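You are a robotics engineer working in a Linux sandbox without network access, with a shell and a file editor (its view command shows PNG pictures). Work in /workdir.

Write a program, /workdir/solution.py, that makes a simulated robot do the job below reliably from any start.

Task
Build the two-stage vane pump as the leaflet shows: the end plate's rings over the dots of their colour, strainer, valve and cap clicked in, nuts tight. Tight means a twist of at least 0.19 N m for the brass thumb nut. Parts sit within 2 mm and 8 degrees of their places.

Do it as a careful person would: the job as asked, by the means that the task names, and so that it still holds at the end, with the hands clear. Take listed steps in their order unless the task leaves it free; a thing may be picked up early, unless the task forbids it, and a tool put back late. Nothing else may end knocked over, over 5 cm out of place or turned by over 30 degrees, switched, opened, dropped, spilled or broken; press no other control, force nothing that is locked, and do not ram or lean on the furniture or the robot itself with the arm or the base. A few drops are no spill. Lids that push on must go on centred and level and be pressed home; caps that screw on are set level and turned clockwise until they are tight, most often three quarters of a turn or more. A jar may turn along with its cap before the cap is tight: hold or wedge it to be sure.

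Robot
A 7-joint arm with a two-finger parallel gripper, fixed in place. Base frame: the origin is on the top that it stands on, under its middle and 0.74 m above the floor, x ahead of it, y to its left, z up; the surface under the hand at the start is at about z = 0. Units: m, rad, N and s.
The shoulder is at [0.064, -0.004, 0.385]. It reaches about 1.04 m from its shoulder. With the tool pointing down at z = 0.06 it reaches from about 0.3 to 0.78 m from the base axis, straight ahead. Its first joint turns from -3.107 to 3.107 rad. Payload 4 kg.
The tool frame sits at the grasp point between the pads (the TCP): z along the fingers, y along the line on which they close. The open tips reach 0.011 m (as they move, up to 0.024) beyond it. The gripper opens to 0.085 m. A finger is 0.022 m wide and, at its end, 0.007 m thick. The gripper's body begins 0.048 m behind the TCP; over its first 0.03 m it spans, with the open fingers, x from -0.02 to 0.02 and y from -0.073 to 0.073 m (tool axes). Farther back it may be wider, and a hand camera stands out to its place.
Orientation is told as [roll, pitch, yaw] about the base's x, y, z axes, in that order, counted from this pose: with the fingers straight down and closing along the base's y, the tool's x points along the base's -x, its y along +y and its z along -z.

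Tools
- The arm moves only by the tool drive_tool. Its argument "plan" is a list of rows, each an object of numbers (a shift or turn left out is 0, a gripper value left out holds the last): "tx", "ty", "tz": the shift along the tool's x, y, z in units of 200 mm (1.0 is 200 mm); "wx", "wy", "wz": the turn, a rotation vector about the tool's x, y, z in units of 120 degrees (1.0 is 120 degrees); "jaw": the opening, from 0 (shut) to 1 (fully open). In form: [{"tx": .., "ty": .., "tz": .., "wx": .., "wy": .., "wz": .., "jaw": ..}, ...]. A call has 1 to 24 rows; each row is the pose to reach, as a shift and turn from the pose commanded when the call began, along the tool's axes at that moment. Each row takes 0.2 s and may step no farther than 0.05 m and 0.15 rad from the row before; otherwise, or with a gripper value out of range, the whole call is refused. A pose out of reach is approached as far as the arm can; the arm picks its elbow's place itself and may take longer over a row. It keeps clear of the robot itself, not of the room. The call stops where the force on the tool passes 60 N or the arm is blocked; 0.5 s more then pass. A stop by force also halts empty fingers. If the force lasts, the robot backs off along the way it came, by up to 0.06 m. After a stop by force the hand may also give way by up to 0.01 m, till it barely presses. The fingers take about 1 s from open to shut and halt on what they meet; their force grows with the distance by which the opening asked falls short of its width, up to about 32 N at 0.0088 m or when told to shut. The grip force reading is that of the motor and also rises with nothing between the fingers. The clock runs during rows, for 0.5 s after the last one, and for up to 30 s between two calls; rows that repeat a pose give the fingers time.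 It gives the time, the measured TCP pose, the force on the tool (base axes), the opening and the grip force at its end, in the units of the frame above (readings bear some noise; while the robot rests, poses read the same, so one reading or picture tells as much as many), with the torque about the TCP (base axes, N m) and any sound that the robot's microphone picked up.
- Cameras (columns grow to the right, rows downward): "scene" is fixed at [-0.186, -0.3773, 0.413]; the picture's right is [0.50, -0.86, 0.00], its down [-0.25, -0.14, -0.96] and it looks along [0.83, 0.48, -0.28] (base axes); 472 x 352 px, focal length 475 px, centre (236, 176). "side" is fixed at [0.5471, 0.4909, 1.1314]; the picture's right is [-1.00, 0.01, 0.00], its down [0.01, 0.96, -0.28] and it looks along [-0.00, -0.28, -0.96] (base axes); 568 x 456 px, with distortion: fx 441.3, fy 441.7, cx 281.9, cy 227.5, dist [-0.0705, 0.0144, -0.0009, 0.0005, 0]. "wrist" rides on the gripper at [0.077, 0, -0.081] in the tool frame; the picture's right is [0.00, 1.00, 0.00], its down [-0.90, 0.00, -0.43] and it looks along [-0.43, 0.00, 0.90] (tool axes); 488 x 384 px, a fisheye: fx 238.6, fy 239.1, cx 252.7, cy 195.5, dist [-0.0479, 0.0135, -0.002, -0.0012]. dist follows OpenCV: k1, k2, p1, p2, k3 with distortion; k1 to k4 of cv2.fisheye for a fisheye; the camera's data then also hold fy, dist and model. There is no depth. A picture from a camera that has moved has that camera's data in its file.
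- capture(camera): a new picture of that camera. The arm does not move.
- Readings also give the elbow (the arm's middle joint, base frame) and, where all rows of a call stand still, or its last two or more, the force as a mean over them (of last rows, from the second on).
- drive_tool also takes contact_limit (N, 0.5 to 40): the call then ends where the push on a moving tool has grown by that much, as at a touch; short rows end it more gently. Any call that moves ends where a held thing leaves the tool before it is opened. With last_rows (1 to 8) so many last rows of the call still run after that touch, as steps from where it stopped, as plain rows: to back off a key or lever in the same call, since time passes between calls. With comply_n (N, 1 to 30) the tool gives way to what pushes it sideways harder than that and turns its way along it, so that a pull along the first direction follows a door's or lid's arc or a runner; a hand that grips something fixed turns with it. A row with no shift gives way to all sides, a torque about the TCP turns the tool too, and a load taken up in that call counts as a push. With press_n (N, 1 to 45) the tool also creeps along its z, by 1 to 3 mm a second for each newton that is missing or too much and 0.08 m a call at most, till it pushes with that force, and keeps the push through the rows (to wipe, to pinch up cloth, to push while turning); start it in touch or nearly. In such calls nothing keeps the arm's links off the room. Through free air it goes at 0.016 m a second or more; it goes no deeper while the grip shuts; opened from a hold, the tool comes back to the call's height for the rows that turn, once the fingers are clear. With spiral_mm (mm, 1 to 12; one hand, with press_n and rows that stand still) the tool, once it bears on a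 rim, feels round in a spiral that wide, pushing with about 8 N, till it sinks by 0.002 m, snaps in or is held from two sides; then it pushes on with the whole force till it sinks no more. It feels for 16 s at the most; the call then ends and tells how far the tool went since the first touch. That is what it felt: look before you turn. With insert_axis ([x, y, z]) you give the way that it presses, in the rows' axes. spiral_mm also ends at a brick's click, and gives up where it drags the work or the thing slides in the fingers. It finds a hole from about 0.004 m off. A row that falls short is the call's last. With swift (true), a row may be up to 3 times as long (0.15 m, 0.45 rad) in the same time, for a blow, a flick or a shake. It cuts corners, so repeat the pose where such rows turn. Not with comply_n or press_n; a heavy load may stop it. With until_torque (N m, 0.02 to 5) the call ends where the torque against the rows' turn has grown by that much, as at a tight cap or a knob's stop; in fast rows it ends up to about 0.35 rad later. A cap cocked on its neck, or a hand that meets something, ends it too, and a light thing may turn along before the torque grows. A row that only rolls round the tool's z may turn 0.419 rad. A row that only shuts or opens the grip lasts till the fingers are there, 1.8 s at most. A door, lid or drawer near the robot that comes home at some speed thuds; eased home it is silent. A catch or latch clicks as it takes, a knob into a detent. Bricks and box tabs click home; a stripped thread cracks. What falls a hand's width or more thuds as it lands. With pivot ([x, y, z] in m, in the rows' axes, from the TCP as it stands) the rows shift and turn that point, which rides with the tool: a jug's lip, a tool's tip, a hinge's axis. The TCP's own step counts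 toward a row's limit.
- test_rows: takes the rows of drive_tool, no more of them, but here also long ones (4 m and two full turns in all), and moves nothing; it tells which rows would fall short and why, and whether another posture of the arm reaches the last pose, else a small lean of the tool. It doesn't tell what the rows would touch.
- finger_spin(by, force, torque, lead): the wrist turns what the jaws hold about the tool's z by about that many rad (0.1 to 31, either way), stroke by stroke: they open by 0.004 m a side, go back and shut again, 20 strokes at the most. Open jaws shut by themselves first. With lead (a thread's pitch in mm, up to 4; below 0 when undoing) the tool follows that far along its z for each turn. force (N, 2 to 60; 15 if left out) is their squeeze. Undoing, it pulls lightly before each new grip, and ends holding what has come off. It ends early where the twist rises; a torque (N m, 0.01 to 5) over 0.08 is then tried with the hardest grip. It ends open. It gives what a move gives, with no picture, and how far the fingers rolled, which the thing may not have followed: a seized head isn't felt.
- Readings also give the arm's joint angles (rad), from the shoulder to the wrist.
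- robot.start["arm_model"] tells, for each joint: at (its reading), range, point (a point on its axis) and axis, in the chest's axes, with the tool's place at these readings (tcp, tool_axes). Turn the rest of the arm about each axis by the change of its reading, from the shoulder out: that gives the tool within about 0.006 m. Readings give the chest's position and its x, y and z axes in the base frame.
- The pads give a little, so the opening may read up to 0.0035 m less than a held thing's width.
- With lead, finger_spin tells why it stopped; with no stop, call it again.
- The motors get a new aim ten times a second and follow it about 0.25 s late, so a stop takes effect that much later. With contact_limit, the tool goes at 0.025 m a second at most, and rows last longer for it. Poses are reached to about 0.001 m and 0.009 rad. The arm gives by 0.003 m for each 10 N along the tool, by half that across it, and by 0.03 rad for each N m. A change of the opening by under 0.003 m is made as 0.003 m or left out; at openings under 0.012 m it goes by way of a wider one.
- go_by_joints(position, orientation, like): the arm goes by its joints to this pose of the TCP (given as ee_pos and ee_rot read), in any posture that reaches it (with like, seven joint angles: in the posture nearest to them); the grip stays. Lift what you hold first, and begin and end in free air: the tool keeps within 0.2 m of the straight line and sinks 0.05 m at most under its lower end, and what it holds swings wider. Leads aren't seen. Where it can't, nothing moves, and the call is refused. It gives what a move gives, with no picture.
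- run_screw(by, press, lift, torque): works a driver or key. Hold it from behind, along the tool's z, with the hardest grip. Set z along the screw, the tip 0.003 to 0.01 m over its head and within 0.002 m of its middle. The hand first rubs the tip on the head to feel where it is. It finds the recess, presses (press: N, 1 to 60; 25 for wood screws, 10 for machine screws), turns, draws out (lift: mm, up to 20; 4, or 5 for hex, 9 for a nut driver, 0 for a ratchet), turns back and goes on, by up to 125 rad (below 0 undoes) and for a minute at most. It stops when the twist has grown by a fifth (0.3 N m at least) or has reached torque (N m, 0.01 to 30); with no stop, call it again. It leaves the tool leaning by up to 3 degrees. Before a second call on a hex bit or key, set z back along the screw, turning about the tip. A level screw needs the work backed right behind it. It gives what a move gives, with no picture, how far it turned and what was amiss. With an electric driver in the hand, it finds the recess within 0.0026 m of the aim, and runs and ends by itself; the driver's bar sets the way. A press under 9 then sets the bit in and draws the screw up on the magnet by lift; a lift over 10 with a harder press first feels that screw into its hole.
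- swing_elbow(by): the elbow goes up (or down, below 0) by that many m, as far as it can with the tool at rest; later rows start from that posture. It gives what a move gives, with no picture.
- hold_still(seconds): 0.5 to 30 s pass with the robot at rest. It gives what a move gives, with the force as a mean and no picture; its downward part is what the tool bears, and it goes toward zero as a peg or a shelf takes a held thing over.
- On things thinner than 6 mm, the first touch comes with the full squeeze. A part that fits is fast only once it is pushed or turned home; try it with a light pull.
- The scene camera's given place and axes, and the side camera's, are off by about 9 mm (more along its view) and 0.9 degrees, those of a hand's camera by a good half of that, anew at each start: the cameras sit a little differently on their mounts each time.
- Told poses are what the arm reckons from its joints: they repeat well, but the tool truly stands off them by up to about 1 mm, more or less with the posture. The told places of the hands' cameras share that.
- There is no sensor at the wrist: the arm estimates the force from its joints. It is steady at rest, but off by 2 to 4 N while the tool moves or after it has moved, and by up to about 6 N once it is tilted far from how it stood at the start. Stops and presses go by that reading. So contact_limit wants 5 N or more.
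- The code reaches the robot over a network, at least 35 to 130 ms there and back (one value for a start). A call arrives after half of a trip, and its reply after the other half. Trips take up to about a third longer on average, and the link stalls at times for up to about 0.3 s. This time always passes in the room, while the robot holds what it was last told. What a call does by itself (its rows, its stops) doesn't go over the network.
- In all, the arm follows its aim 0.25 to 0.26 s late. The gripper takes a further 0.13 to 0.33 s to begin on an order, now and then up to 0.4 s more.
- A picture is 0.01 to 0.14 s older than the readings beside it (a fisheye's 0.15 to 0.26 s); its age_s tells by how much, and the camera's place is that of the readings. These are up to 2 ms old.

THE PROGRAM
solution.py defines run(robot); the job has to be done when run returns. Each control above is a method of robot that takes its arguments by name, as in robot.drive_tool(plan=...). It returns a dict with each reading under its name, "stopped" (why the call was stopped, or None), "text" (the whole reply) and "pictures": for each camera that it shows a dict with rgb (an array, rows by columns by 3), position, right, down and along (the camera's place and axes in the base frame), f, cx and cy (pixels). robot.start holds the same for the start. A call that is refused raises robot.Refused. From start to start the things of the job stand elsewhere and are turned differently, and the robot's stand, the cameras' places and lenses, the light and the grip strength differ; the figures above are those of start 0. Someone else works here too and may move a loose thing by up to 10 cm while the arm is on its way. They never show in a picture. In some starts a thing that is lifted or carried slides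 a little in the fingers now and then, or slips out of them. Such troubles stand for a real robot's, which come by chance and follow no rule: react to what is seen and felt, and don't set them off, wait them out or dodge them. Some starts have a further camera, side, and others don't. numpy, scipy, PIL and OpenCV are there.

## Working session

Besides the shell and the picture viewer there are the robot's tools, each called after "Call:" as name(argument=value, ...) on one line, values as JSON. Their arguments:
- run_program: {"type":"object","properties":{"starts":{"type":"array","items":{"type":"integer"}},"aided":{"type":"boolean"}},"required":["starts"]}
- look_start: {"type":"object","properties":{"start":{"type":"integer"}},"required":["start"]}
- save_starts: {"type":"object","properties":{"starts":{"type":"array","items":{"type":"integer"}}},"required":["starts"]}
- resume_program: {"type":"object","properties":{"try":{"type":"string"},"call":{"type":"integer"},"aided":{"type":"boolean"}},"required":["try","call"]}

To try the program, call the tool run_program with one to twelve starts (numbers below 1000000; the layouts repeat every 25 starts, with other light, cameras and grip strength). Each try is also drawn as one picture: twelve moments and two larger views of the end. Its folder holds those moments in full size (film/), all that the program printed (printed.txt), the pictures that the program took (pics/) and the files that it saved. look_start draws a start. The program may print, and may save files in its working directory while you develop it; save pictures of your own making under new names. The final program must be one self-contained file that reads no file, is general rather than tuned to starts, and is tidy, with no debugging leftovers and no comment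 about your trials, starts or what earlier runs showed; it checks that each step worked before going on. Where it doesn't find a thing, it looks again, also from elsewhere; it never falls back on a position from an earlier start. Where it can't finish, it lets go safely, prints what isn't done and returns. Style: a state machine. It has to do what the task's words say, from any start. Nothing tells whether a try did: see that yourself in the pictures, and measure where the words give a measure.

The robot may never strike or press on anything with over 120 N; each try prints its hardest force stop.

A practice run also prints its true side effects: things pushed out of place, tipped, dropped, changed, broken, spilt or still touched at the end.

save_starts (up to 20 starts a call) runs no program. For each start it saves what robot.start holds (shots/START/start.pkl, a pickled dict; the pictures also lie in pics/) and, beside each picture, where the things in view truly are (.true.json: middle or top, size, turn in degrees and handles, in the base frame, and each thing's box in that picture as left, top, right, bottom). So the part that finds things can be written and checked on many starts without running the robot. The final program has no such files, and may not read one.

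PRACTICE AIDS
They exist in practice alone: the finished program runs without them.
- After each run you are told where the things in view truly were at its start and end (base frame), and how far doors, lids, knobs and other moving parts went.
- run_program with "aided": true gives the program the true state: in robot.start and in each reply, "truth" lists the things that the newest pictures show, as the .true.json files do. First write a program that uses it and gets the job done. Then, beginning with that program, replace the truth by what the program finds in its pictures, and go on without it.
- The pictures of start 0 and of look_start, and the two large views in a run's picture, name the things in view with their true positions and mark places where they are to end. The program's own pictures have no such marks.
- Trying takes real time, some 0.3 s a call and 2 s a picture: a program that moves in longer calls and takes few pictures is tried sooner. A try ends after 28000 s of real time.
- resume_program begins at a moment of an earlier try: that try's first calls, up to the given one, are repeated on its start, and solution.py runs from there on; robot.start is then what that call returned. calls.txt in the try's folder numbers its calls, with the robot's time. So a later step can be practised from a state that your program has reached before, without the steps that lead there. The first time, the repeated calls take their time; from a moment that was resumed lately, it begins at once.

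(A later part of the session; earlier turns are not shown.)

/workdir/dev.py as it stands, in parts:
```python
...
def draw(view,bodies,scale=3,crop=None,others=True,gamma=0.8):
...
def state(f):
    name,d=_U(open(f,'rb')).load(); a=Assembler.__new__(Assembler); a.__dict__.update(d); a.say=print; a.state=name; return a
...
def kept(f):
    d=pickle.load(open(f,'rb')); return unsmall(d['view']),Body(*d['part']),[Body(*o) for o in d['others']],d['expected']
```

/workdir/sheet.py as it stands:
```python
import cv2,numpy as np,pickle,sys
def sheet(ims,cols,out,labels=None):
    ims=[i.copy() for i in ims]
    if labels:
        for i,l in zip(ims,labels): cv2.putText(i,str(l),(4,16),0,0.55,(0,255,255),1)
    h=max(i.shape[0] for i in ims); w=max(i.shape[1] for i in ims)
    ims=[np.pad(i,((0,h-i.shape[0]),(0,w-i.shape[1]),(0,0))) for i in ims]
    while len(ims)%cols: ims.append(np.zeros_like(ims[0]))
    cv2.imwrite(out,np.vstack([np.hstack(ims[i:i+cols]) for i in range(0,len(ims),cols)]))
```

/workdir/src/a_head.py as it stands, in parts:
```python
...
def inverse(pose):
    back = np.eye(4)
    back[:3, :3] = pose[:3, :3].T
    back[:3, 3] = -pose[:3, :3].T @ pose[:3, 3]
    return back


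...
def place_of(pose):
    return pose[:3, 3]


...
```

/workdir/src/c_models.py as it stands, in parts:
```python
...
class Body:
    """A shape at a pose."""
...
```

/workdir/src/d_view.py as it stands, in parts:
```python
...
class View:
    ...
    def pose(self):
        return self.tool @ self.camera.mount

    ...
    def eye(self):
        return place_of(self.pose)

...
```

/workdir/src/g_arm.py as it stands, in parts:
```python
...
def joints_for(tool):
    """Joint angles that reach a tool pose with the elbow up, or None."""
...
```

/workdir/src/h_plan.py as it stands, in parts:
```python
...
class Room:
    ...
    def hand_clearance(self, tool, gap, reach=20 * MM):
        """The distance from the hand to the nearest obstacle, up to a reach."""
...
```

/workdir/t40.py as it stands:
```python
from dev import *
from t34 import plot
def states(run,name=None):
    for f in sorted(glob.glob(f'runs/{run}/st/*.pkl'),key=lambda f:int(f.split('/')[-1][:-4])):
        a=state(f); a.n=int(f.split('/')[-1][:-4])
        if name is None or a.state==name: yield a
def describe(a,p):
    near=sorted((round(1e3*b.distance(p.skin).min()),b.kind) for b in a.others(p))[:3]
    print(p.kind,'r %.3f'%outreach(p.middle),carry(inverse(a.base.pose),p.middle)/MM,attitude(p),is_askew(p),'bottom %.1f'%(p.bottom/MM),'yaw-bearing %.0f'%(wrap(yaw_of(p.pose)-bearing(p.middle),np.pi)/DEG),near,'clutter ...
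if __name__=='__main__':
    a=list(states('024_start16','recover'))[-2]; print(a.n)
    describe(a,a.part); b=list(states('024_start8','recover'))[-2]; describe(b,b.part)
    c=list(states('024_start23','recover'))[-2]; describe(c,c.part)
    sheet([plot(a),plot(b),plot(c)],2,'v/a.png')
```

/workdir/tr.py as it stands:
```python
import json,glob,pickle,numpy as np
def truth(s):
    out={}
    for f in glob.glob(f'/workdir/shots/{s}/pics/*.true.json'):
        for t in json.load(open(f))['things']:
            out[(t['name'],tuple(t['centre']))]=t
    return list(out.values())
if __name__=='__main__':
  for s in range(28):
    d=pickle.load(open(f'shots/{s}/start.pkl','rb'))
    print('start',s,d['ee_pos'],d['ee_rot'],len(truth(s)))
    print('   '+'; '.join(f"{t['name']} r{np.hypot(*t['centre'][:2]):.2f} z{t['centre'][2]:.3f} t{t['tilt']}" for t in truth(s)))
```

Call:
run_program(starts=[5,7,9,10,11,12,13,14,15], aided=true)

```text
start 5: the program ran to its end; ended at 1711 s after 850 calls; force stops 10, the hardest at 80 N; side effects: none; picture: runs/031_start5/film.png
truly, at the start (base frame, m): tall stator middle [0.635, 0.199, 0.015], turned -29.0 degrees; tall rotor middle [0.275, 0.233, 0.015], turned 172.0 degrees; middle plate middle [0.324, -0.067, 0.016], turned -132.0 degrees; short stator middle [0.475, 0.43, 0.009], turned 73.0 degrees; short rotor middle [0.547, 0.064, 0.009], turned 15.0 degrees; end plate middle [0.391, -0.127, 0.017], turned -132.0 degrees; steel spacer middle [0.525, -0.106, 0.008], turned 69.0 degrees; steel spacer middle [0.216, -0.112, 0.008], turned 148.0 degrees; inlet strainer middle [0.337, -0.323, 0.009], turned 17.0 degrees; exhaust valve middle [0.338, 0.137, 0.009], turned -110.0 degrees; shaft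 cap middle [0.46, 0.186, 0.01], turned -80.0 degrees; brass thumb nut middle [0.493, 0.032, 0.007], turned 130.0 degrees; brass thumb nut middle [0.168, -0.156, 0.007], turned 17.0 degrees; vane holder middle [0.412, 0.277, 0.007], turned -129.0 degrees
truly, at the end (base frame, m): tall stator middle [0.453, 0.099, 0.053], turned 45.0 degrees; tall rotor middle [0.451, 0.101, 0.053], turned -135.0 degrees; middle plate middle [0.452, 0.099, 0.072], turned -135.0 degrees; short stator middle [0.452, 0.099, 0.085], turned 45.0 degrees; short rotor middle [0.451, 0.101, 0.085], turned 45.0 degrees; end plate middle [0.452, 0.099, 0.099], turned -135.0 degrees; steel spacer middle [0.42, 0.067, 0.112], turned -137.0 degrees; inlet strainer middle [0.471, 0.118, 0.107], turned -75.0 degrees; exhaust valve middle [0.434, 0.081, 0.107], turned -132.0 degrees; shaft cap middle [0.452, 0.099, 0.108], turned 13.0 degrees; brass thumb nut middle [0.485, 0.131, 0.127], turned 151.0 degrees; brass thumb nut middle [0.42, 0.066, 0.127], turned 74.0 degrees; valve holder middle [0.276, 0.021, 0.006], turned -135.0 degrees; vane holder middle [0.412, 0.277, 0.007], turned -129.0 degrees; plate rest middle [0.358, -0.097, 0.006], turned -132.0 degrees; pump leaflet middle [0.708, -0.124, 0.133], turned -135.0 degrees
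grasp: the fingers met something
grasp: the fingers met something
grasp: the fingers met something
grasp: the fingers haven't got the nut
grasp: the fingers haven't got the nut

start 7: the program ran to its end; ended at 1744 s after 814 calls; force stops 0; side effects: none; picture: runs/031_start7/film.png
truly, at the start (base frame, m): tall stator middle [0.742, 0.211, 0.015], turned -87.0 degrees; tall rotor middle [0.618, 0.108, 0.015], turned -3.0 degrees; tall vane middle [0.649, 0.346, 0.023], turned -113.0 degrees; tall vane middle [0.637, 0.319, 0.023], turned -113.0 degrees; middle plate middle [0.381, 0.02, 0.016], turned -129.0 degrees; short stator middle [0.835, 0.313, 0.009], turned -168.0 degrees; short rotor middle [0.671, 0.473, 0.009], turned -171.0 degrees; short vane middle [0.488, 0.051, 0.009], turned -75.0 degrees; short vane middle [0.548, 0.068, 0.009], turned 10.0 degrees; end plate middle [0.451, -0.037, 0.017], turned -129.0 degrees; steel spacer middle [0.467, -0.145, 0.008], turned 99.0 degrees; steel spacer middle [0.321, -0.151, 0.008], turned 69.0 degrees; inlet strainer middle [0.431, 0.223, 0.009], turned 118.0 degrees; exhaust valve middle [0.263, -0.011, 0.009], turned -21.0 degrees; shaft cap middle [0.375, -0.103, 0.009], turned -123.0 degrees; brass thumb nut middle [0.295, -0.062, 0.007], turned 68.0 degrees
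truly, at the end (base frame, m): tall stator middle [0.523, 0.17, 0.053], turned -135.0 degrees; tall rotor middle [0.521, 0.171, 0.053], turned 45.0 degrees; tall vane middle [0.511, 0.161, 0.053], turned -136.0 degrees; tall vane middle [0.531, 0.182, 0.053], turned 45.0 degrees; middle plate middle [0.523, 0.17, 0.072], turned -135.0 degrees; short stator middle [0.523, 0.17, 0.085], turned -135.0 degrees; short rotor middle [0.522, 0.171, 0.085], turned -137.0 degrees; short vane middle [0.533, 0.181, 0.085], turned 38.0 degrees; end plate middle [0.523, 0.17, 0.099], turned -135.0 degrees; steel spacer middle [0.556, 0.202, 0.112], turned 159.0 degrees; steel spacer middle [0.491, 0.137, 0.112], turned 144.0 degrees; inlet strainer middle [0.541, 0.188, 0.107], turned -176.0 degrees; exhaust valve middle [0.504, 0.151, 0.107], turned 54.0 degrees; shaft cap middle [0.523, 0.17, 0.108], turned -62.0 degrees; brass thumb nut middle [0.491, 0.137, 0.127], turned 94.0 degrees; brass thumb nut middle [0.556, 0.202, 0.127], turned -136.0 degrees
approach: the tall rotor isn't where it was
grasp: the tall vane didn't come up
grasp: the tall vane didn't come up
bring: the arm was stopped on its way

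start 9: the program ran to its end; ended at 1393 s after 757 calls; force stops 0; side effects: vane strainer on the floor; picture: runs/031_start9/film.png
truly, at the start (base frame, m): tall stator middle [0.716, 0.233, 0.015], turned 176.0 degrees; tall rotor middle [0.48, 0.289, 0.015], turned 11.0 degrees; tall vane middle [0.687, 0.42, 0.023], turned -152.0 degrees; tall vane middle [0.661, 0.406, 0.023], turned -152.0 degrees; middle plate middle [0.412, 0.024, 0.016], turned -131.0 degrees; short stator middle [0.841, 0.437, 0.009], turned -49.0 degrees; short rotor middle [0.82, 0.349, 0.009], turned 120.0 degrees; short vane middle [0.454, 0.118, 0.009], turned -93.0 degrees; short vane middle [0.627, 0.526, 0.009], turned -162.0 degrees; end plate middle [0.479, -0.035, 0.017], turned -131.0 degrees; steel spacer middle [0.593, 0.152, 0.008], turned -166.0 degrees; steel spacer middle [0.341, 0.045, 0.008], turned 148.0 degrees; inlet strainer middle [0.419, -0.118, 0.009], turned 34.0 degrees; exhaust valve middle [0.309, 0.199, 0.009], turned -115.0 degrees; shaft cap middle [0.587, -0.09, 0.009], turned 45.0 degrees; brass thumb nut middle [0.506, -0.2, 0.007], turned -88.0 degrees
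truly, at the end (base frame, m): tall stator middle [0.558, 0.205, 0.053], turned -135.0 degrees; tall rotor middle [0.557, 0.206, 0.053], turned 45.0 degrees; middle plate middle [0.558, 0.205, 0.072], turned -135.0 degrees; short stator middle [0.559, 0.205, 0.085], turned 45.0 degrees; end plate middle [0.559, 0.205, 0.099], turned -135.0 degrees; steel spacer middle [0.593, 0.152, 0.008], turned -166.0 degrees; steel spacer middle [0.341, 0.045, 0.008], turned 148.0 degrees; inlet strainer middle [0.312, 1.202, -0.731], turned 164.0 degrees; exhaust valve middle [0.54, 0.187, 0.107], turned -107.0 degrees; shaft cap middle [0.559, 0.205, 0.108], turned 46.0 degrees; brass thumb nut middle [0.506, -0.2, 0.007], turned -88.0 degrees; brass thumb nut middle [0.294, -0.025, 0.007], turned 164.0 degrees; valve holder middle [0.382, 0.127, 0.006], turned -135.0 degrees; plate rest middle [0.445, -0.005, 0.006], turned -131.0 degrees; yellow vial middle [0.284, -0.168, 0.037], turned -135.0 degrees
grasp: the end plate didn't come up
approach: there is no free way
bring: the arm was stopped on its way
choose: the strainer isn't to be seen
choose: the strainer isn't to be seen
choose: the strainer isn't to be seen
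choose: the strainer isn't to be seen
choose: the strainer isn't to be seen
choose: the strainer isn't to be seen
Not done: strainer, spacer, spacer, nut, nut

start 10: the program ran to its end; ended at 1546 s after 703 calls; force stops 0; side effects: none; picture: runs/031_start10/film.png
truly, at the start (base frame, m): tall stator middle [0.483, 0.318, 0.015], turned 175.0 degrees; tall rotor middle [0.716, 0.294, 0.015], turned 129.0 degrees; tall vane middle [0.693, 0.369, 0.023], turned -151.0 degrees; tall vane middle [0.667, 0.354, 0.023], turned -151.0 degrees; middle plate middle [0.454, 0.014, 0.016], turned -131.0 degrees; short stator middle [0.83, 0.308, 0.009], turned -142.0 degrees; short rotor middle [0.853, 0.446, 0.009], turned 10.0 degrees; short vane middle [0.784, 0.434, 0.009], turned 90.0 degrees; short vane middle [0.62, 0.149, 0.009], turned -51.0 degrees; end plate middle [0.522, -0.045, 0.017], turned -131.0 degrees; steel spacer middle [0.356, 0.253, 0.008], turned 107.0 degrees; steel spacer middle [0.29, 0.097, 0.008], turned -132.0 degrees; inlet strainer middle [0.327, 0.15, 0.009], turned -111.0 degrees; exhaust valve middle [0.595, 0.086, 0.009], turned -115.0 degrees; shaft cap middle [0.418, 0.235, 0.009], turned -166.0 degrees; brass thumb nut middle [0.675, 0.083, 0.007], turned -118.0 degrees
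truly, at the end (base frame, m): tall stator middle [0.559, 0.205, 0.053], turned -135.0 degrees; tall rotor middle [0.557, 0.207, 0.053], turned -135.0 degrees; tall vane middle [0.546, 0.196, 0.053], turned 46.0 degrees; tall vane middle [0.567, 0.217, 0.053], turned -135.0 degrees; middle plate middle [0.559, 0.205, 0.072], turned -135.0 degrees; short stator middle [0.559, 0.205, 0.085], turned -135.0 degrees; short rotor middle [0.557, 0.207, 0.085], turned 46.0 degrees; short vane middle [0.546, 0.197, 0.085], turned 47.0 degrees; short vane middle [0.567, 0.218, 0.085], turned 45.0 degrees; end plate middle [0.558, 0.205, 0.099], turned -135.0 degrees; steel spacer middle [0.592, 0.238, 0.112], turned 106.0 degrees; steel spacer middle [0.526, 0.173, 0.112], turned -115.0 degrees; inlet strainer middle [0.577, 0.224, 0.107], turned -152.0 degrees; exhaust valve middle [0.54, 0.187, 0.107], turned 56.0 degrees; shaft cap middle [0.558, 0.205, 0.108], turned -151.0 degrees; brass thumb nut middle [0.591, 0.237, 0.127], turned -129.0 degrees
grasp: the fingers met something
grasp: the end plate didn't come up

start 11: the program ran to its end; ended at 1924 s after 863 calls; force stops 0; side effects: none; picture: runs/031_start11/film.png
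truly, at the start (base frame, m): tall stator middle [0.736, 0.28, 0.015], turned -93.0 degrees; tall rotor middle [0.645, 0.127, 0.015], turned -173.0 degrees; tall vane middle [0.679, 0.406, 0.023], turned -152.0 degrees; tall vane middle [0.652, 0.392, 0.023], turned -152.0 degrees; middle plate middle [0.448, 0.065, 0.016], turned -156.0 degrees; short stator middle [0.749, 0.497, 0.009], turned 56.0 degrees; short rotor middle [0.807, 0.412, 0.009], turned -73.0 degrees; short vane middle [0.544, 0.116, 0.009], turned -50.0 degrees; end plate middle [0.485, -0.017, 0.017], turned -156.0 degrees; steel spacer middle [0.418, 0.309, 0.008], turned -121.0 degrees; steel spacer middle [0.32, -0.018, 0.008], turned 71.0 degrees; inlet strainer middle [0.691, 0.196, 0.009], turned -152.0 degrees; exhaust valve middle [0.488, 0.286, 0.009], turned -134.0 degrees; shaft cap middle [0.231, 0.09, 0.009], turned -63.0 degrees; brass thumb nut middle [0.458, 0.201, 0.007], turned -21.0 degrees; brass thumb nut middle [0.384, -0.107, 0.007], turned -27.0 degrees
truly, at the end (base frame, m): tall stator middle [0.558, 0.205, 0.053], turned -135.0 degrees; tall rotor middle [0.557, 0.206, 0.053], turned -135.0 degrees; tall vane middle [0.567, 0.216, 0.053], turned -138.0 degrees; tall vane middle [0.546, 0.196, 0.053], turned -136.0 degrees; middle plate middle [0.559, 0.205, 0.072], turned -135.0 degrees; short stator middle [0.559, 0.205, 0.085], turned 45.0 degrees; short rotor middle [0.557, 0.207, 0.085], turned -135.0 degrees; end plate middle [0.559, 0.205, 0.099], turned -135.0 degrees; steel spacer middle [0.592, 0.237, 0.112], turned -122.0 degrees; steel spacer middle [0.526, 0.172, 0.112], turned 116.0 degrees; inlet strainer middle [0.577, 0.224, 0.107], turned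 53.0 degrees; exhaust valve middle [0.541, 0.187, 0.107], turned -138.0 degrees; shaft cap middle [0.559, 0.205, 0.108], turned -47.0 degrees; brass thumb nut middle [0.591, 0.238, 0.127], turned -45.0 degrees; brass thumb nut middle [0.526, 0.173, 0.127], turned -3.0 degrees; valve holder middle [0.382, 0.127, 0.006], turned -135.0 degrees
grasp: the tall vane didn't come up
grasp: the fingers haven't got the tall vane
grasp: the middle plate didn't come up
grasp: the middle plate didn't come up
screw: the nut doesn't get tight

start 12: the program ran to its end; ended at 1576 s after 700 calls; force stops 0; side effects: none; picture: runs/031_start12/film.png
truly, at the start (base frame, m): tall stator middle [0.688, 0.171, 0.015], turned -107.0 degrees; tall rotor middle [0.72, 0.469, 0.015], turned 172.0 degrees; middle plate middle [0.442, 0.041, 0.016], turned -130.0 degrees; short stator middle [0.847, 0.277, 0.009], turned 77.0 degrees; short rotor middle [0.64, 0.421, 0.009], turned -157.0 degrees; short vane middle [0.447, 0.197, 0.009], turned -164.0 degrees; short vane middle [0.555, 0.085, 0.009], turned -89.0 degrees; end plate middle [0.511, -0.017, 0.017], turned -130.0 degrees; steel spacer middle [0.387, -0.082, 0.008], turned -84.0 degrees; steel spacer middle [0.352, 0.315, 0.008], turned 179.0 degrees; inlet strainer middle [0.6, 0.371, 0.009], turned 33.0 degrees; exhaust valve middle [0.627, 0.303, 0.009], turned -15.0 degrees; shaft cap middle [0.516, 0.438, 0.009], turned 82.0 degrees; brass thumb nut middle [0.502, -0.162, 0.007], turned 179.0 degrees; brass thumb nut middle [0.287, 0.032, 0.007], turned -75.0 degrees; valve holder middle [0.382, 0.127, 0.006], turned -135.0 degrees
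truly, at the end (base frame, m): tall stator middle [0.559, 0.205, 0.053], turned -135.0 degrees; tall rotor middle [0.557, 0.207, 0.053], turned 45.0 degrees; middle plate middle [0.558, 0.205, 0.072], turned -135.0 degrees; short stator middle [0.558, 0.205, 0.085], turned 45.0 degrees; short rotor middle [0.557, 0.207, 0.085], turned -134.0 degrees; end plate middle [0.558, 0.205, 0.099], turned -135.0 degrees; steel spacer middle [0.527, 0.173, 0.112], turned -25.0 degrees; steel spacer middle [0.592, 0.238, 0.112], turned -180.0 degrees; inlet strainer middle [0.577, 0.223, 0.107], turned 44.0 degrees; exhaust valve middle [0.54, 0.187, 0.107], turned 57.0 degrees; shaft cap middle [0.558, 0.205, 0.108], turned 90.0 degrees; brass thumb nut middle [0.591, 0.237, 0.127], turned -149.0 degrees; brass thumb nut middle [0.526, 0.172, 0.127], turned 33.0 degrees; valve holder middle [0.382, 0.127, 0.006], turned -135.0 degrees; plate rest middle [0.477, 0.012, 0.006], turned -130.0 degrees; yellow vial middle [0.284, -0.168, 0.037], turned -135.0 degrees
drag: the short stator isn't where it was
make_room: the short stator can't be grasped

start 13: the program ran to its end; ended at 1567 s after 694 calls; force stops 0; side effects: none; picture: runs/031_start13/film.png
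truly, at the start (base frame, m): tall stator middle [0.563, 0.039, 0.015], turned 119.0 degrees; tall rotor middle [0.307, 0.196, 0.015], turned 59.0 degrees; tall vane middle [0.514, 0.316, 0.023], turned -140.0 degrees; tall vane middle [0.491, 0.297, 0.023], turned -140.0 degrees; middle plate middle [0.367, -0.064, 0.016], turned -137.0 degrees; short stator middle [0.755, 0.273, 0.009], turned -45.0 degrees; short rotor middle [0.33, 0.115, 0.009], turned 161.0 degrees; short vane middle [0.607, 0.186, 0.009], turned -73.0 degrees; short vane middle [0.559, 0.255, 0.009], turned -63.0 degrees; end plate middle [0.429, -0.129, 0.017], turned -137.0 degrees; steel spacer middle [0.321, -0.174, 0.008], turned 111.0 degrees; steel spacer middle [0.26, 0.066, 0.008], turned -135.0 degrees; inlet strainer middle [0.347, 0.01, 0.009], turned -51.0 degrees; exhaust valve middle [0.149, -0.075, 0.009], turned 93.0 degrees; shaft cap middle [0.441, -0.005, 0.013], turned -133.0 degrees; brass thumb nut middle [0.487, -0.015, 0.007], turned 39.0 degrees
truly, at the end (base frame, m): tall stator middle [0.452, 0.099, 0.053], turned -135.0 degrees; tall rotor middle [0.45, 0.101, 0.053], turned 44.0 degrees; tall vane middle [0.439, 0.09, 0.053], turned -141.0 degrees; tall vane middle [0.461, 0.112, 0.053], turned -134.0 degrees; middle plate middle [0.453, 0.099, 0.072], turned -134.0 degrees; short stator middle [0.453, 0.099, 0.085], turned 45.0 degrees; short rotor middle [0.451, 0.101, 0.085], turned -135.0 degrees; short vane middle [0.462, 0.111, 0.085], turned -135.0 degrees; short vane middle [0.441, 0.091, 0.085], turned -135.0 degrees; end plate middle [0.453, 0.099, 0.099], turned -135.0 degrees; steel spacer middle [0.42, 0.066, 0.112], turned -174.0 degrees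; steel spacer middle [0.486, 0.132, 0.112], turned -121.0 degrees; inlet strainer middle [0.471, 0.117, 0.107], turned -105.0 degrees; exhaust valve middle [0.435, 0.081, 0.107], turned -106.0 degrees; shaft cap middle [0.453, 0.099, 0.108], turned -18.0 degrees; brass thumb nut middle [0.485, 0.131, 0.127], turned 42.0 degrees
approach: the tall stator isn't where it was
approach: there is no free way

start 14: the program ran to its end; ended at 1426 s after 633 calls; force stops 0; side effects: none; picture: runs/031_start14/film.png
truly, at the start (base frame, m): tall stator middle [0.696, 0.283, 0.015], turned -36.0 degrees; tall rotor middle [0.343, 0.262, 0.015], turned 124.0 degrees; tall vane middle [0.552, 0.353, 0.023], turned -117.0 degrees; tall vane middle [0.538, 0.326, 0.023], turned -117.0 degrees; middle plate middle [0.425, 0.023, 0.016], turned -156.0 degrees; short stator middle [0.507, 0.468, 0.009], turned 19.0 degrees; short rotor middle [0.801, 0.434, 0.009], turned 115.0 degrees; short vane middle [0.635, 0.224, 0.009], turned 145.0 degrees; short vane middle [0.631, 0.126, 0.009], turned 60.0 degrees; end plate middle [0.461, -0.059, 0.017], turned -156.0 degrees; steel spacer middle [0.339, 0.157, 0.008], turned 12.0 degrees; steel spacer middle [0.3, 0.311, 0.008], turned 75.0 degrees; inlet strainer middle [0.352, -0.11, 0.009], turned -93.0 degrees; exhaust valve middle [0.618, 0.06, 0.009], turned -93.0 degrees; shaft cap middle [0.435, 0.175, 0.013], turned 42.0 degrees; brass thumb nut middle [0.698, 0.162, 0.007], turned -152.0 degrees
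truly, at the end (base frame, m): tall stator middle [0.523, 0.17, 0.053], turned 45.0 degrees; tall rotor middle [0.522, 0.172, 0.053], turned 45.0 degrees; tall vane middle [0.511, 0.161, 0.053], turned -135.0 degrees; tall vane middle [0.532, 0.182, 0.053], turned -136.0 degrees; middle plate middle [0.523, 0.17, 0.072], turned -135.0 degrees; short stator middle [0.523, 0.17, 0.085], turned 45.0 degrees; short rotor middle [0.522, 0.172, 0.085], turned -136.0 degrees; short vane middle [0.511, 0.161, 0.085], turned -135.0 degrees; short vane middle [0.533, 0.182, 0.085], turned 45.0 degrees; end plate middle [0.523, 0.17, 0.099], turned -135.0 degrees; steel spacer middle [0.556, 0.203, 0.112], turned 27.0 degrees; steel spacer middle [0.491, 0.138, 0.112], turned 76.0 degrees; inlet strainer middle [0.541, 0.188, 0.107], turned -120.0 degrees; exhaust valve middle [0.505, 0.152, 0.107], turned -146.0 degrees; shaft cap middle [0.523, 0.17, 0.108], turned -125.0 degrees; brass thumb nut middle [0.556, 0.202, 0.127], turned -160.0 degrees
grasp: the fingers haven't got the valve

start 15: the program ran to its end; ended at 1365 s after 615 calls; force stops 0; side effects: none; picture: runs/031_start15/film.png
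truly, at the start (base frame, m): tall stator middle [0.521, 0.473, 0.015], turned 54.0 degrees; tall rotor middle [0.337, 0.265, 0.015], turned 156.0 degrees; middle plate middle [0.377, 0.009, 0.016], turned -136.0 degrees; short stator middle [0.673, 0.542, 0.009], turned -153.0 degrees; short rotor middle [0.774, 0.492, 0.009], turned -139.0 degrees; short vane middle [0.52, 0.054, 0.009], turned -166.0 degrees; end plate middle [0.439, -0.056, 0.017], turned -136.0 degrees; steel spacer middle [0.222, 0.157, 0.008], turned 53.0 degrees; steel spacer middle [0.211, 0.114, 0.008], turned 133.0 degrees; inlet strainer middle [0.425, 0.336, 0.009], turned 104.0 degrees; exhaust valve middle [0.65, 0.237, 0.009], turned -88.0 degrees; shaft cap middle [0.561, 0.121, 0.009], turned 83.0 degrees; brass thumb nut middle [0.339, -0.135, 0.007], turned -34.0 degrees; brass thumb nut middle [0.241, 0.255, 0.007], turned 145.0 degrees; valve holder middle [0.311, 0.127, 0.006], turned -135.0 degrees; vane holder middle [0.674, 0.349, 0.007], turned -109.0 degrees
truly, at the end (base frame, m): tall stator middle [0.487, 0.205, 0.053], turned 45.0 degrees; tall rotor middle [0.487, 0.207, 0.053], turned -135.0 degrees; middle plate middle [0.487, 0.205, 0.072], turned -135.0 degrees; short stator middle [0.487, 0.205, 0.085], turned -135.0 degrees; short rotor middle [0.486, 0.207, 0.085], turned -135.0 degrees; short vane middle [0.476, 0.197, 0.085], turned -137.0 degrees; end plate middle [0.488, 0.205, 0.099], turned -135.0 degrees; steel spacer middle [0.52, 0.238, 0.112], turned 54.0 degrees; steel spacer middle [0.455, 0.173, 0.112], turned 143.0 degrees; inlet strainer middle [0.506, 0.224, 0.107], turned 31.0 degrees; exhaust valve middle [0.469, 0.187, 0.107], turned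 -126.0 degrees; shaft cap middle [0.488, 0.205, 0.108], turned 113.0 degrees; brass thumb nut middle [0.455, 0.173, 0.127], turned 3.0 degrees; brass thumb nut middle [0.52, 0.238, 0.127], turned 91.0 degrees; valve holder middle [0.311, 0.127, 0.006], turned -135.0 degrees; plate rest middle [0.408, -0.023, 0.006], turned -136.0 degrees
grasp: the strainer didn't come up
```

```bash
cd /workdir; python3 an.py 031 1900 | sed 's/empty [a-z ]* sup [0-9.]* n [0-9]* merit [0-9.]*//g' | cut -c1-900
```

```text
start5 retreat calls 849 1705s real 1498 left: - | spiral@99 tall stator 14 <128 seat tall vane sup 0.00 n 0 merit 0.00 [-0.1 -0.2 -0.4] [-0 -0 -0.2] true[-21.5 200.1 -28.9] tilt 0> <159 seat tall vane sup 0.96 n 4 merit 0.00 [-0.1 -0 -1.1] [-0 -0 -0] true[20.1 21 1.8] tilt 0>      <411 hover strainer sup 0.74 n 144 merit 0.58 [ 2 4.5 -0 ] [-0 -0 -0.6] true[-0.2 -0.5 0.9] tilt 90> spiral@472 spacer 1 spiral@496 spacer 1 spiral@520 nut 5 touch@542 nut 32.8 
   !!542 the fingers met something stops so far: 2, the hardest at 78 N | row 2: the force on the tool changed by as much as was asked; the; touch@595 nut 32.7 
   !!595 the fingers met something stops so far: 4, the hardest at 78 N | row 2: the force on the tool changed by as much as was asked; the; touch@648 nut 32.4 
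   !!648 the fingers met something stops so far: 6, the hardest at 80 N | row 2: the force on the tool changed by as much as was asked; the; 
   !!703 the fingers haven't got the nut stops so far: 8, the hardest at 80 N; 
   !!759 the fingers haven't got the nut stops so far: 10, the hardest at 80 N; spiral@838 nut 5
start7 retreat calls 813 1736s real 1702 left: - | <61 hover tall rotor sup 0.11 n 255 merit 0.00 [ 0.3 0 -0 ] [-0 0 -5.1] true[-37.1 -58 0.7] tilt 0> 
   !!61 the tall rotor isn't where it was ; <142 hand tall stator sup 0.59 n 229 [ 1.1 -0 2.7] [0 0.1 0.1] true[ 0.1 0 -0.7] tilt 0> 
   !!167 the tall vane didn't come up row 3: the held thing left the tool; the commanded pose is now the measured one; 
   !!221 the tall vane didn't come up row 3: the held thing left the tool; the commanded pose is now the measured one; <277 hand tall vane sup 0.21 n 26 [-0.7 -0 -1.3] [ 0 0.6 -0 ] true[ 2.2 0.4 -4.1] tilt 1> setdown@279 tall vane 4.3 <302 seat tall vane sup 0.53 n 13 merit 0.00 [-0.1 0 -0.6] [ 0 -0 0] true[-0.5 -0.4 1.3] tilt 0> <332 seat tall vane sup 0.15 n 18 merit 0.00 [-0 0 -0] [-0 0 -0] true[ 0.3 -0.6 0.7] tilt 0>    <404 hand short stator sup 0.67 n 212 [-1.1 -0.2 6.2] [-0 -0.3 0 ] true[ 0.4 -0.4 0.5] tilt 0> spiral@437 short vane -1  
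   !!567 the arm was stopped on its way row 1: the held thing left the tool; the commanded pose is now the measured one; 
start9 retreat calls 755 1390s real 1463 left: strainer | <124 seat tall vane sup 0.83 n 16 merit 0.08 [ 0.1 -0.5 0.5] [ 0 0 -0.4] true[-0.3 -0.3 0.7] tilt 0> <137 hover tall vane sup 0.68 n 88 merit 0.53 [ 0.3 -0 0 ] [ 0 0 -8.8] true[-0.5 0.4 0.9] tilt 0> <147 hand tall vane sup 0.32 n 7 [ 0.3 -0 0.6] [-0 -0.3 0 ] true[-0.1 0.2 -8.1] tilt 1>   <195 hand short rotor sup 0.72 n 212 [-1 0.2 2 ] [ 0 -0.8 1.7] true[-0.6 1.2 3.5] tilt 0> <206 seat short rotor sup 0.90 n 118 merit 0.51 [-0 0.5 -4.9] [-0 -0 0.3] true[-0.7 0.8 6 ] tilt 0>  drag@215 drawn None [ 1.7 -0.5 4.2] 
   !!310 the end plate didn't come up row 3: the held thing left the tool; the commanded pose is now the measured one; surveyed 13 missing [] ['valve 0.39 lying'] 
   !!419 there is no free way ;  refused 2 it found no way there; nothing moved [-1.25  1.02 -0.8   2.29 -1.17 -0.25 -0.61] [0.63 0.12 0.   2.1 
   !!499 the arm was stopped on its way heard: thud | stopped: the held thing left the tool; the commanded pose is now the measured one; surveyed 13 missing ['strainer'] [] 
   !!542 the strainer isn't to be seen ; surveyed 13 missing ['strainer'] [] 
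   !!584 the strainer isn't to be seen ; surveyed 13 missing ['strainer'] [] 
   !!626 the strainer isn't to be seen ; surveyed 13 missing ['strainer'] [] 
   !!668 the strainer isn't to be seen ; surveyed 13 missing ['strainer'] [] 
   !!710 the strainer isn't to be seen ; surveyed 13 missing ['strainer'] ['spacer 0.39 standing'] 
   !!752 the strainer isn't to be seen ;
start10 retreat calls 702 1539s real 1340 left: - | spiral@95 tall stator 2 <116 hand tall vane sup 0.32 n 7 [-0.2 0 -0.5] [ 0 0.2 -0 ] true[-0.1 -2.7 0.1] tilt 0> <124 seat tall vane sup 0.14 n 9 merit 0.00 [ 0 -0 0] [-0 0 0] true[-0.5 -1.4 1 ] tilt 0>    touch@229 short stator 12.1 
   !!229 the fingers met something row 5: the force on the tool changed by as much as was asked; the commanded pose now lies on the row's l; spiral@290 short stator 1 spiral@316 short vane -0 
   !!373 the end plate didn't come up row 3: the held thing left the tool; the commanded pose is now the measured one;  
start11 retreat calls 862 1916s real 2017 left: - | <94 hand tall stator sup 0.66 n 221 [-0.6 -0.3 4.9] [ 0 0 -0] true[-0.3 1.8 -0.2] tilt 0> spiral@102 tall stator 3 
   !!122 the tall vane didn't come up row 3: the held thing left the tool; the commanded pose is now the measured one; surveyed 13 missing [] ['tall vane 0.65 lying'] 
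   !!218 the fingers haven't got the tall vane ; surveyed 13 missing [] ['tall vane 0.65 lying'] touch@268 tall vane -1.6 <305 seat tall vane sup 0.54 n 9 merit 0.00 [0 0.1 0 ] [ 0 -0 0.1] true[-1.1 1.1 0.6] tilt 180>  
   !!323 the middle plate didn't come up row 3: the held thing left the tool; the commanded pose is now the measured one; 
   !!375 the middle plate didn't come up row 1: the held thing left the tool; the commanded pose is now the measured one;  setdown@455 short rotor -2.5    
   !!775 the nut doesn't get tight fingers rolled: 0.0 | strokes: 0 | stopped: the jaws are shut, and hold nothing;
start12 retreat calls 699 1568s real 2398 left: - |  <118 hover tall vane sup 0.62 n 83 merit 0.43 [ 0.4 -0.3 -0 ] [ -0 0 -15.7] true[1.3 0.6 2.1] tilt 0> <139 hover tall vane sup 0.83 n 84 merit 0.63 [ 0.8 -1 -0 ] [-0 0 -9.8] true[1.1 1.6 1.1] tilt 0> <174 seat tall vane sup 0.37 n 10 merit 0.00 [ 0 -0.1 -0 ] [-0 0 -0.1] true[21.5 21.6 0.9] tilt 0> <183 seat tall vane sup 0.46 n 99 merit 0.13 [ 0.3 -0 -0.4] [-0 0 -0.2] >    drag@225 drawn None [-0.5 1.2 -1.6] <239 hover short stator sup 0.16 n 251 merit 0.00 [ 1.3 1 -0 ] [ 0 -0 4] true[227 100.7 0.8] tilt 0> 
   !!239 the short stator isn't where it was ; surveyed 13 missing ['spacer'] ['short stator 0.62 lying', 'short vane 0.39 standing', 'strainer 0.38 lying'] make_room@282 make_room@300 
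   !!300 the short stator can't be grasped ; drag@342 drawn None [ 1.5 0.5 -0.8] spiral@399 short vane -1 <410 hover short vane sup 0.70 n 78 merit 0.54 [-1.1 0 0 ] [ 0 -0 10.8] true[0.7 0.6 0.8] tilt 0>   <640 hand nut sup 0.75 n 70 [-0.4 0.1 1 ] [-0 0.2 0 ] true[2.2 2.3 2.3] tilt 0> <687 hand nut sup 0.63 n 74 [-0.1 0 1.5] [0 1.3 0 ] true[2.6 1.8 2.2] tilt 1>
start13 retreat calls 692 1560s real 1538 left: - | surveyed 15 missing [] ['cap 0.54 lying'] spiral@74 tall rotor -0 <85 hover tall stator sup 0.18 n 277 merit 0.00 [ 1.3 2.3 -0 ] [0 0 0.6] true[57.2 36.8 0.4] tilt 0> 
   !!85 the tall stator isn't where it was ; surveyed 13 missing [] ['cap 0.50 lying', 'spacer 0.38 standing'] spiral@149 tall stator 2 <160 hover tall vane sup 0.66 n 82 merit 0.51 [ 1.8 0.7 -0 ] [ 0 0 19] true[1 0.5 3 ] tilt 0> <169 hand tall vane sup 0.17 n 7 [-0.5 -0 -0.7] [-0 -0.4 0 ] true[0.1 0.3 2.2] tilt 0> spiral@173 tall vane -1 <179 seat tall vane sup 0.85 n 4 merit 0.10 [-0.1 0.1 -0.6] [-0 -0 -0.1] true[-0.3 0.7 1.6] tilt 0> spiral@198 tall vane -0 <204 seat tall vane sup 0.11 n 10 merit 0.00 [-0 -0.1 0 ] [-0 -0 -0.1] true[-2.3 -0.6 0.9] tilt 0>  spiral@232 middle plate -1   spiral@278 short stator 1 spiral@350 end plate 1 <361 hover cap sup 0.65 n 200 merit 0.23 [-0 0.6 -0 ] [-0 -0 -0.1] true[-0.6 0.4 0 ] tilt 90> setdown@372 cap 2.0  
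   !!402 there is no free way ; refused 2 it found no way there; nothing moved [-0.18  0.36 -0.02  2.36  0.73 -0.79 -0.3 ] [0.13 0.95 0.   1.4  <530 hover strainer sup 0.70 n 144 merit 0.56 [-0.4 3.1 -0 ] [-0 -0 -1.5] true[-0.4 0.3 1.1] tilt 90> spiral@635 nut 6
start14 retreat calls 632 1420s real 1299 left: - | surveyed 15 missing [] ['cap 0.53 lying'] <131 seat tall vane sup 0.66 n 12 merit 0.06 [-0 -0.4 0.1] [ 0 -0 -0.3] true[ 0.3 -0.3 0.8] tilt 0> <165 seat tall vane sup 0.87 n 6 merit 0.00 [-0.2 -0.1 -1.8] [ 0 -0 -0.2] true[-0.3 -0.5 2.7] tilt 0>  <211 hand short rotor sup 0.73 n 210 [-2 0.2 2.2] [ 0.1 -0.9 0.7] true[-0.8 0.6 3.5] tilt 0> <218 seat short rotor sup 0.90 n 147 merit 0.52 [ 0.5 0.4 -4.2] [-0 0 0.2] true[-0.5 -0 4.9] tilt 0>   
   !!400 the fingers haven't got the valve ;  <554 seat spacer sup 0.45 n 86 merit 0.14 [ 0 -0.3 0 ] [-0 0 0] true[0.3 0.5 0.3] tilt 0>
start15 retreat calls 613 1358s real 1208 left: - | <132 seat tall vane sup 0.39 n 14 merit 0.07 [-0.1 -0.1 -1.3] [ 0 -0 0] true[ 0.2 -0.6 2.2] tilt 0> <145 hover tall vane sup 0.70 n 89 merit 0.51 [ 0.6 0.5 -0 ] [-0 0 -9.3] true[1.5 0.2 0.6] tilt 0> <163 seat tall vane sup 0.00 n 0 merit 0.00 [0 0 0] [0 0 0] true[22.1 20.4 0.8] tilt 0>  refused 2 it found no way there; nothing moved [ 0.58  1.4  -0.01  0.52 -0.07  0.7   0.16] [ 0.3   0.5   0.    <218 seat short rotor sup 0.81 n 136 merit 0.45 [ 0.4 0.1 -3.9] [ 0 -0 0.5] true[0.8 0.4 4.5] tilt 0>  <255 hover short vane sup 0.77 n 79 merit 0.61 [ 0.9 -0.4 -0 ] [ 0 -0 9.3] true[0.2 0.2 1.2] tilt 0> <277 hover short vane sup 0.70 n 78 merit 0.57 [-0.1 0 0 ] [ -0 0 -11.9] true[ 1.3 -0.5 0.9] tilt 0>   
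   !!433 the strainer didn't come up row 2: the held thing left the tool; the commanded pose is now the measured one;
```

```bash
cd /workdir && cat lg.sh; grep -n "" runs/031_start5/log.txt | sed -n '/\[50[0-9] /,/\[60[0-9] /p' | cut -c1-330 | head -50
```

```text
#!/bin/bash
# usage: lg.sh run [from-line] [count] [width]
sed -e 's/stopped in row [0-9]*: the force on the tool changed by as much as was asked; the commanded pose now lies on the row.s line, as far along as the tool got/TOUCH/g' -e 's/; the commanded pose is now the measured one//' -e 's/  */ /g' /workdir/runs/$1*/log.txt | grep -v -e '] route' -e '^\(approach\|grasp\|bring\|insert\|check\|set_down\) ' | tail -n +${2:-1} | head -${3:-70} | cut -c1-${4:-230}
306:   [502 763s] seat spacer sup 0.67 n 67 merit 0.18 [-0.  -0.2 -0.9] [0. 0. 0.] true[-0.4 -0.1  1.1] tilt 0
307:   [502 763s] empty nut sup 0.33 n 64 merit 0.00
308:choose [502 763s real 893 cpu 121] nut
309:approach [502 763s real 893 cpu 122] nut
310:   [502 763s] plan nut hold [-0.    0.   28.62] up [ 0. -0. -1.] True 0.043
311:   [507 771s] shown 1.00
312:   [507 771s] hover nut sup 0.69 n 102 merit 0.64 [-0.5 -0.4  0. ] [0. 0. 0.] true[-0.8 -1.2  0.2] tilt 0
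313:grasp [507 771s real 896 cpu 122] nut
314:   [510 776s] gripped 24.7/24.6 36.0 [-0.31  0.   28.71] [ 0.  -0.8  0.3]
315:bring [512 778s real 899 cpu 122] nut
316:   [516 783s] hand nut sup 0.71 n 82  [-0.9  0.6  0.6] [ 0.   1.1 -0. ] true[0.8 0.  1.1] tilt 0
317:insert [516 783s real 902 cpu 122] nut
318:   [517 784s] settled [ 0.1  0.2 16.8] [ 0.4 -2.8  0. ]
319:   [518 786s] down [-0.3 -0.  11.2] [-1.9 -1.8  2.7] stopped in row 3: the force on the tool changed by as much as was asked; the commanded pose now lies on the row's line, as far along as the tool got
320:   [520 790s] spiral [2.  0.9 5.3] [0.8 0.9 0.5] 
321:   [521 791s] down [2.  0.9 5.3] [-0.1  0.4  3.3] stopped in row 2: the force on the tool changed by as much as was asked; the commanded pose now lies on the row's line, as far along as the tool got
322:screw [521 791s real 906 cpu 122] nut
323:   [522 856s] spin 4.3 fingers rolled: 16.755 | strokes: 6
324:   [523 916s] spin 2.2 fingers rolled: 12.566 | strokes: 5
325:   [524 970s] spin 1.6 fingers rolled: 8.308 | strokes: 5 | stopped: the twist at the wrist rose to the torque asked for
326:   [525 982s] spin 1.5 fingers rolled: 0.0 | strokes: 2 | stopped: the twist at the wrist rose to the torque asked for
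327:   [526 991s] last 1.7 fingers rolled: 1.501 | strokes: 2
328:release [526 991s real 1015 cpu 122] nut
329:check [528 993s real 1015 cpu 122] nut
330:   [531 996s] seat nut sup 0.66 n 102 merit 0.54 [ 0.2  0.3 -0.9] [-0. -0. -0.] true[-0.6 -0.7  1.1] tilt 0
331:   [531 996s] empty nut sup 0.16 n 102 merit 0.00
332:choose [531 996s real 1017 cpu 123] nut
333:approach [531 996s real 1017 cpu 123] nut
334:   [531 996s] plan nut hold [10.49  0.   25.75] up [-0.29 -0.   -0.96] False 0.043
335:   [536 1009s] shown 1.00
336:   [536 1009s] hover nut sup 0.69 n 103 merit 0.66 [-0.1  0.4  0. ] [-0. -0. -0.] true[-0.7 -0.2  0. ] tilt 0
337:grasp [536 1009s real 1021 cpu 123] nut
338:   [542 1015s] touch 32.75902526004032 [ 0.3 -2.4  0.3]
339:   [542 1015s] TROUBLE the fingers met something stops so far: 2, the hardest at 78 N | stopped in row 2: the force on the tool changed by as much as was asked; the commanded pose now lies on the row's line, as far along as the tool got
340:recover [542 1015s real 1023 cpu 123] nut
341:survey [545 1020s real 1024 cpu 123] nut
342:   [585 1071s] surveyed 13 missing [] []
343:choose [585 1071s real 1074 cpu 138] nut
344:approach [585 1071s real 1075 cpu 138] nut
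345:   [585 1071s] plan nut hold [10.49  0.   25.75] up [-0.29 -0.   -0.96] False 0.043
346:   [589 1089s] shown 1.00
347:   [589 1089s] hover nut sup 0.66 n 103 merit 0.64 [-0.   0.3 -0. ] [0. 0. 0.] true[-0.7 -0.1  0. ] tilt 0
348:grasp [589 1089s real 1078 cpu 138] nut
349:   [595 1095s] touch 32.659025260040295 [-0.1 -1.4  2.7]
350:   [595 1095s] TROUBLE the fingers met something stops so far: 4, the hardest at 78 N | stopped in row 2: the force on the tool changed by as much as was asked; the commanded pose now lies on the row's line, as far along as the tool got
351:recover [595 1095s real 1080 cpu 138] nut
352:survey [598 1100s real 1081 cpu 138] nut
353:   [638 1158s] surveyed 13 missing [] []
354:choose [638 1158s real 1133 cpu 153] nut
355:approach [638 1158s real 1134 cpu 154] nut
```

```bash
cd /workdir && sed -n '535,548p' runs/031_start5/calls.txt | cut -c1-260; ls runs/031_start5 runs/031_start5/pics | tail -30; grep -n "robot stand" -B1 -A4 src/c_models.py; sed -n '/HAND_BODY =/,/^$/p' src/c_models.py
```

```text
535 1009.2 s drive_tool
536 1009.2 s capture
537 1010.7 s drive_tool
538 1011.6 s drive_tool
539 1012.4 s drive_tool
540 1013.1 s drive_tool
541 1013.9 s drive_tool
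542 1014.9 s drive_tool
543 1016.0 s drive_tool
544 1018.2 s drive_tool
545 1019.7 s drive_tool
546 1026.6 s go_by_joints
547 1027.6 s drive_tool
548 1027.6 s capture
834_wrist.json
834_wrist.png
837_wrist.json
837_wrist.png
840_wrist.json
840_wrist.png
843_wrist.json
843_wrist.png
846_wrist.json
846_wrist.png
849_wrist.json
849_wrist.png
852_wrist.json
852_wrist.png
855_wrist.json
855_wrist.png
859_wrist.json
859_wrist.png
862_wrist.json
862_wrist.png
866_wrist.json
866_wrist.png
876_wrist.json
876_wrist.png
884_wrist.json
884_wrist.png
893_wrist.json
893_wrist.png
910_wrist.json
910_wrist.png
43-    "leaflet": Shape(Block(420, 3, 5, 303), step=8),
44:    "robot stand": Shape(Block(212, 348, 60, 100, 15, 42), disc(220, 0, 60), disc(100, 100, 450, 60),
45-                         disc(80, 100, 700, -55, 165), step=50),
46-    "tall rotor": rotor(29.4),
47-    "short rotor": rotor(17.4),
48-    "tall stator": stator(30),
HAND_BODY = Shape(disc(76, -310, -96), Block(28, 76, -96, -62), Block(26, 46, -62, -46),
                  Block(22, 38, -114, -78, -41), Block(40, 36, -114, -73, 80),
                  Block(30, 12, -122, -98, 50), Block(46, 92, -158, -135, 55), step=50)
FINGER = Shape(Block(22, 7, -37.5, 0, 0, 3.5), Block(21, 13, -40, -6, 0, 6.5),
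               Block(28, 18, -52, -37.5, 0, 9), Block(20, 32, -50, -37, 0, 16), step=50)
INNER_LINK = Shape(Block(39, 12, -5, 63), step=50)
OUTER_LINK = Shape(Block(30, 13, -6, 54), step=50)
```

View /workdir/runs/031_start5/film.png

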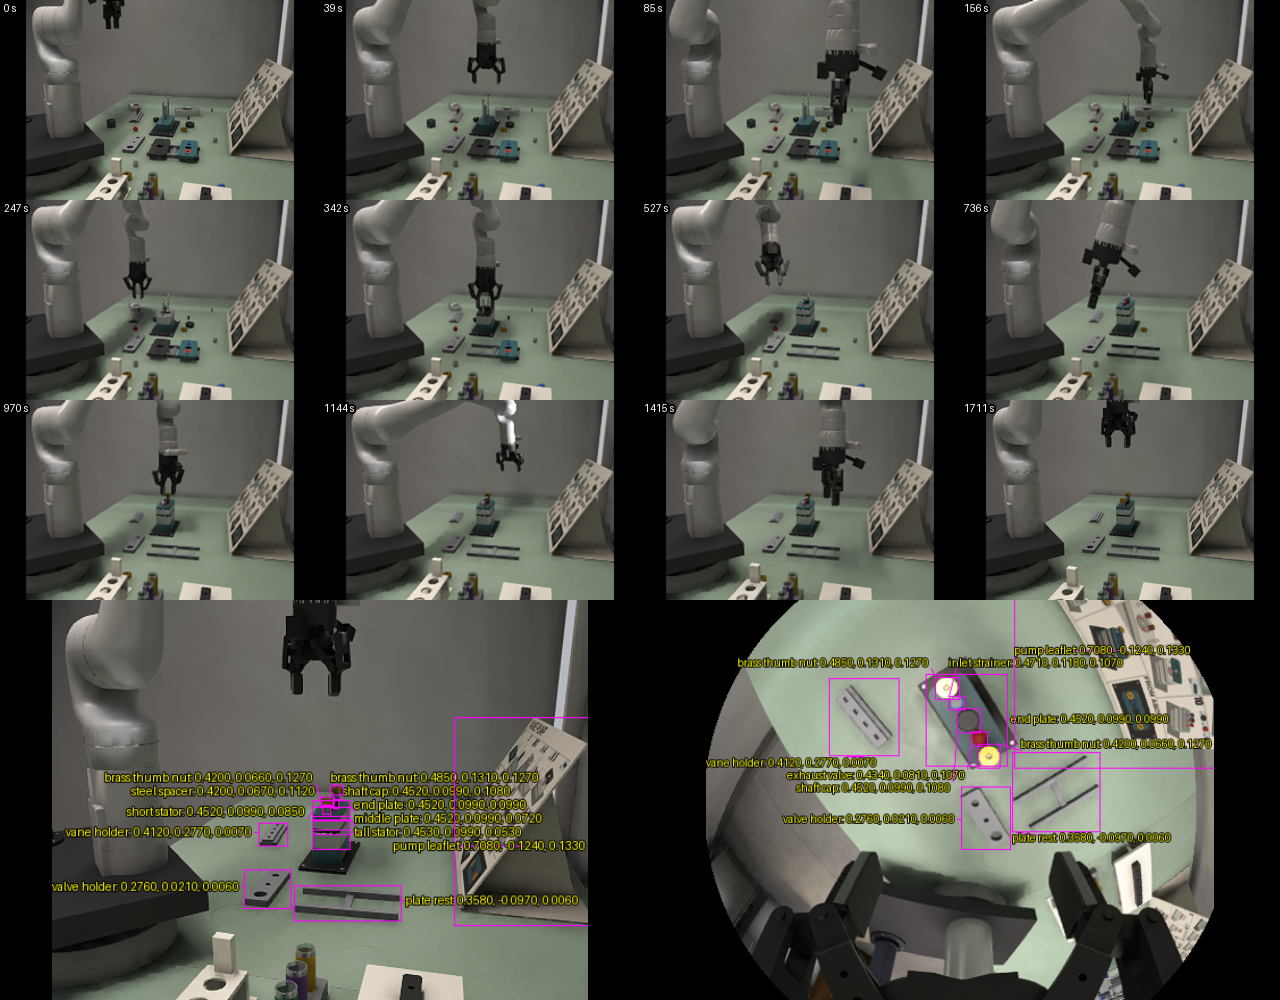

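```bash
cd /workdir && export OMP_NUM_THREADS=1; cat > t44.py <<'E'
from dev import *
from t40 import *
a=state('runs/031_start5/st/536.pkl'); 
t=a.part.pose@inverse(a.transfer.hold)
print('tool',place_of(t),t[:3,:3],joints_for(t),a.arm.joints)
b=state('runs/031_start5/st/542.pkl'); print('stopped',place_of(b.arm.tool),b.arm.tool[:3,:3],b.arm.joints,b.arm.reply['elbow'])
room=b.room(b.part); print(room.hand_clearance(b.arm.tool,b.arm.gap,0.05))
v,p,o,e=kept('runs/031_start5/k/0536_hover_nut.pkl')
im=draw(v,[p,Body('robot stand',np.eye(4))],scale=2,others=False)
sc=cv2.imread('start0/pics/000_scene.png')
cv2.imwrite('v/a.png',im)
E
python3 t44.py; ls runs/031_start5/film
```

```text
tool [ 0.17 -0.15  0.03] [[ 0.48 -0.87 -0.15]
 [-0.83 -0.5   0.25]
 [-0.29 -0.   -0.96]] [-0.99  0.95  0.    2.4  -0.18  0.09  0.12] [-1.    0.75 -0.01  2.42 -0.03  0.27 -0.03]
stopped [ 0.17 -0.15  0.06] [[ 0.47 -0.87 -0.18]
 [-0.84 -0.5   0.21]
 [-0.27  0.05 -0.96]] [-0.91  0.83  0.04  2.43 -0.06  0.17 -0.06] [0.2471, -0.247, 0.6702]
0.02795425428629802
00_0s.png
01_39s.png
02_85s.png
03_156s.png
04_247s.png
05_342s.png
06_527s.png
07_736s.png
08_970s.png
09_1144s.png
10_1415s.png
11_1711s.png
```

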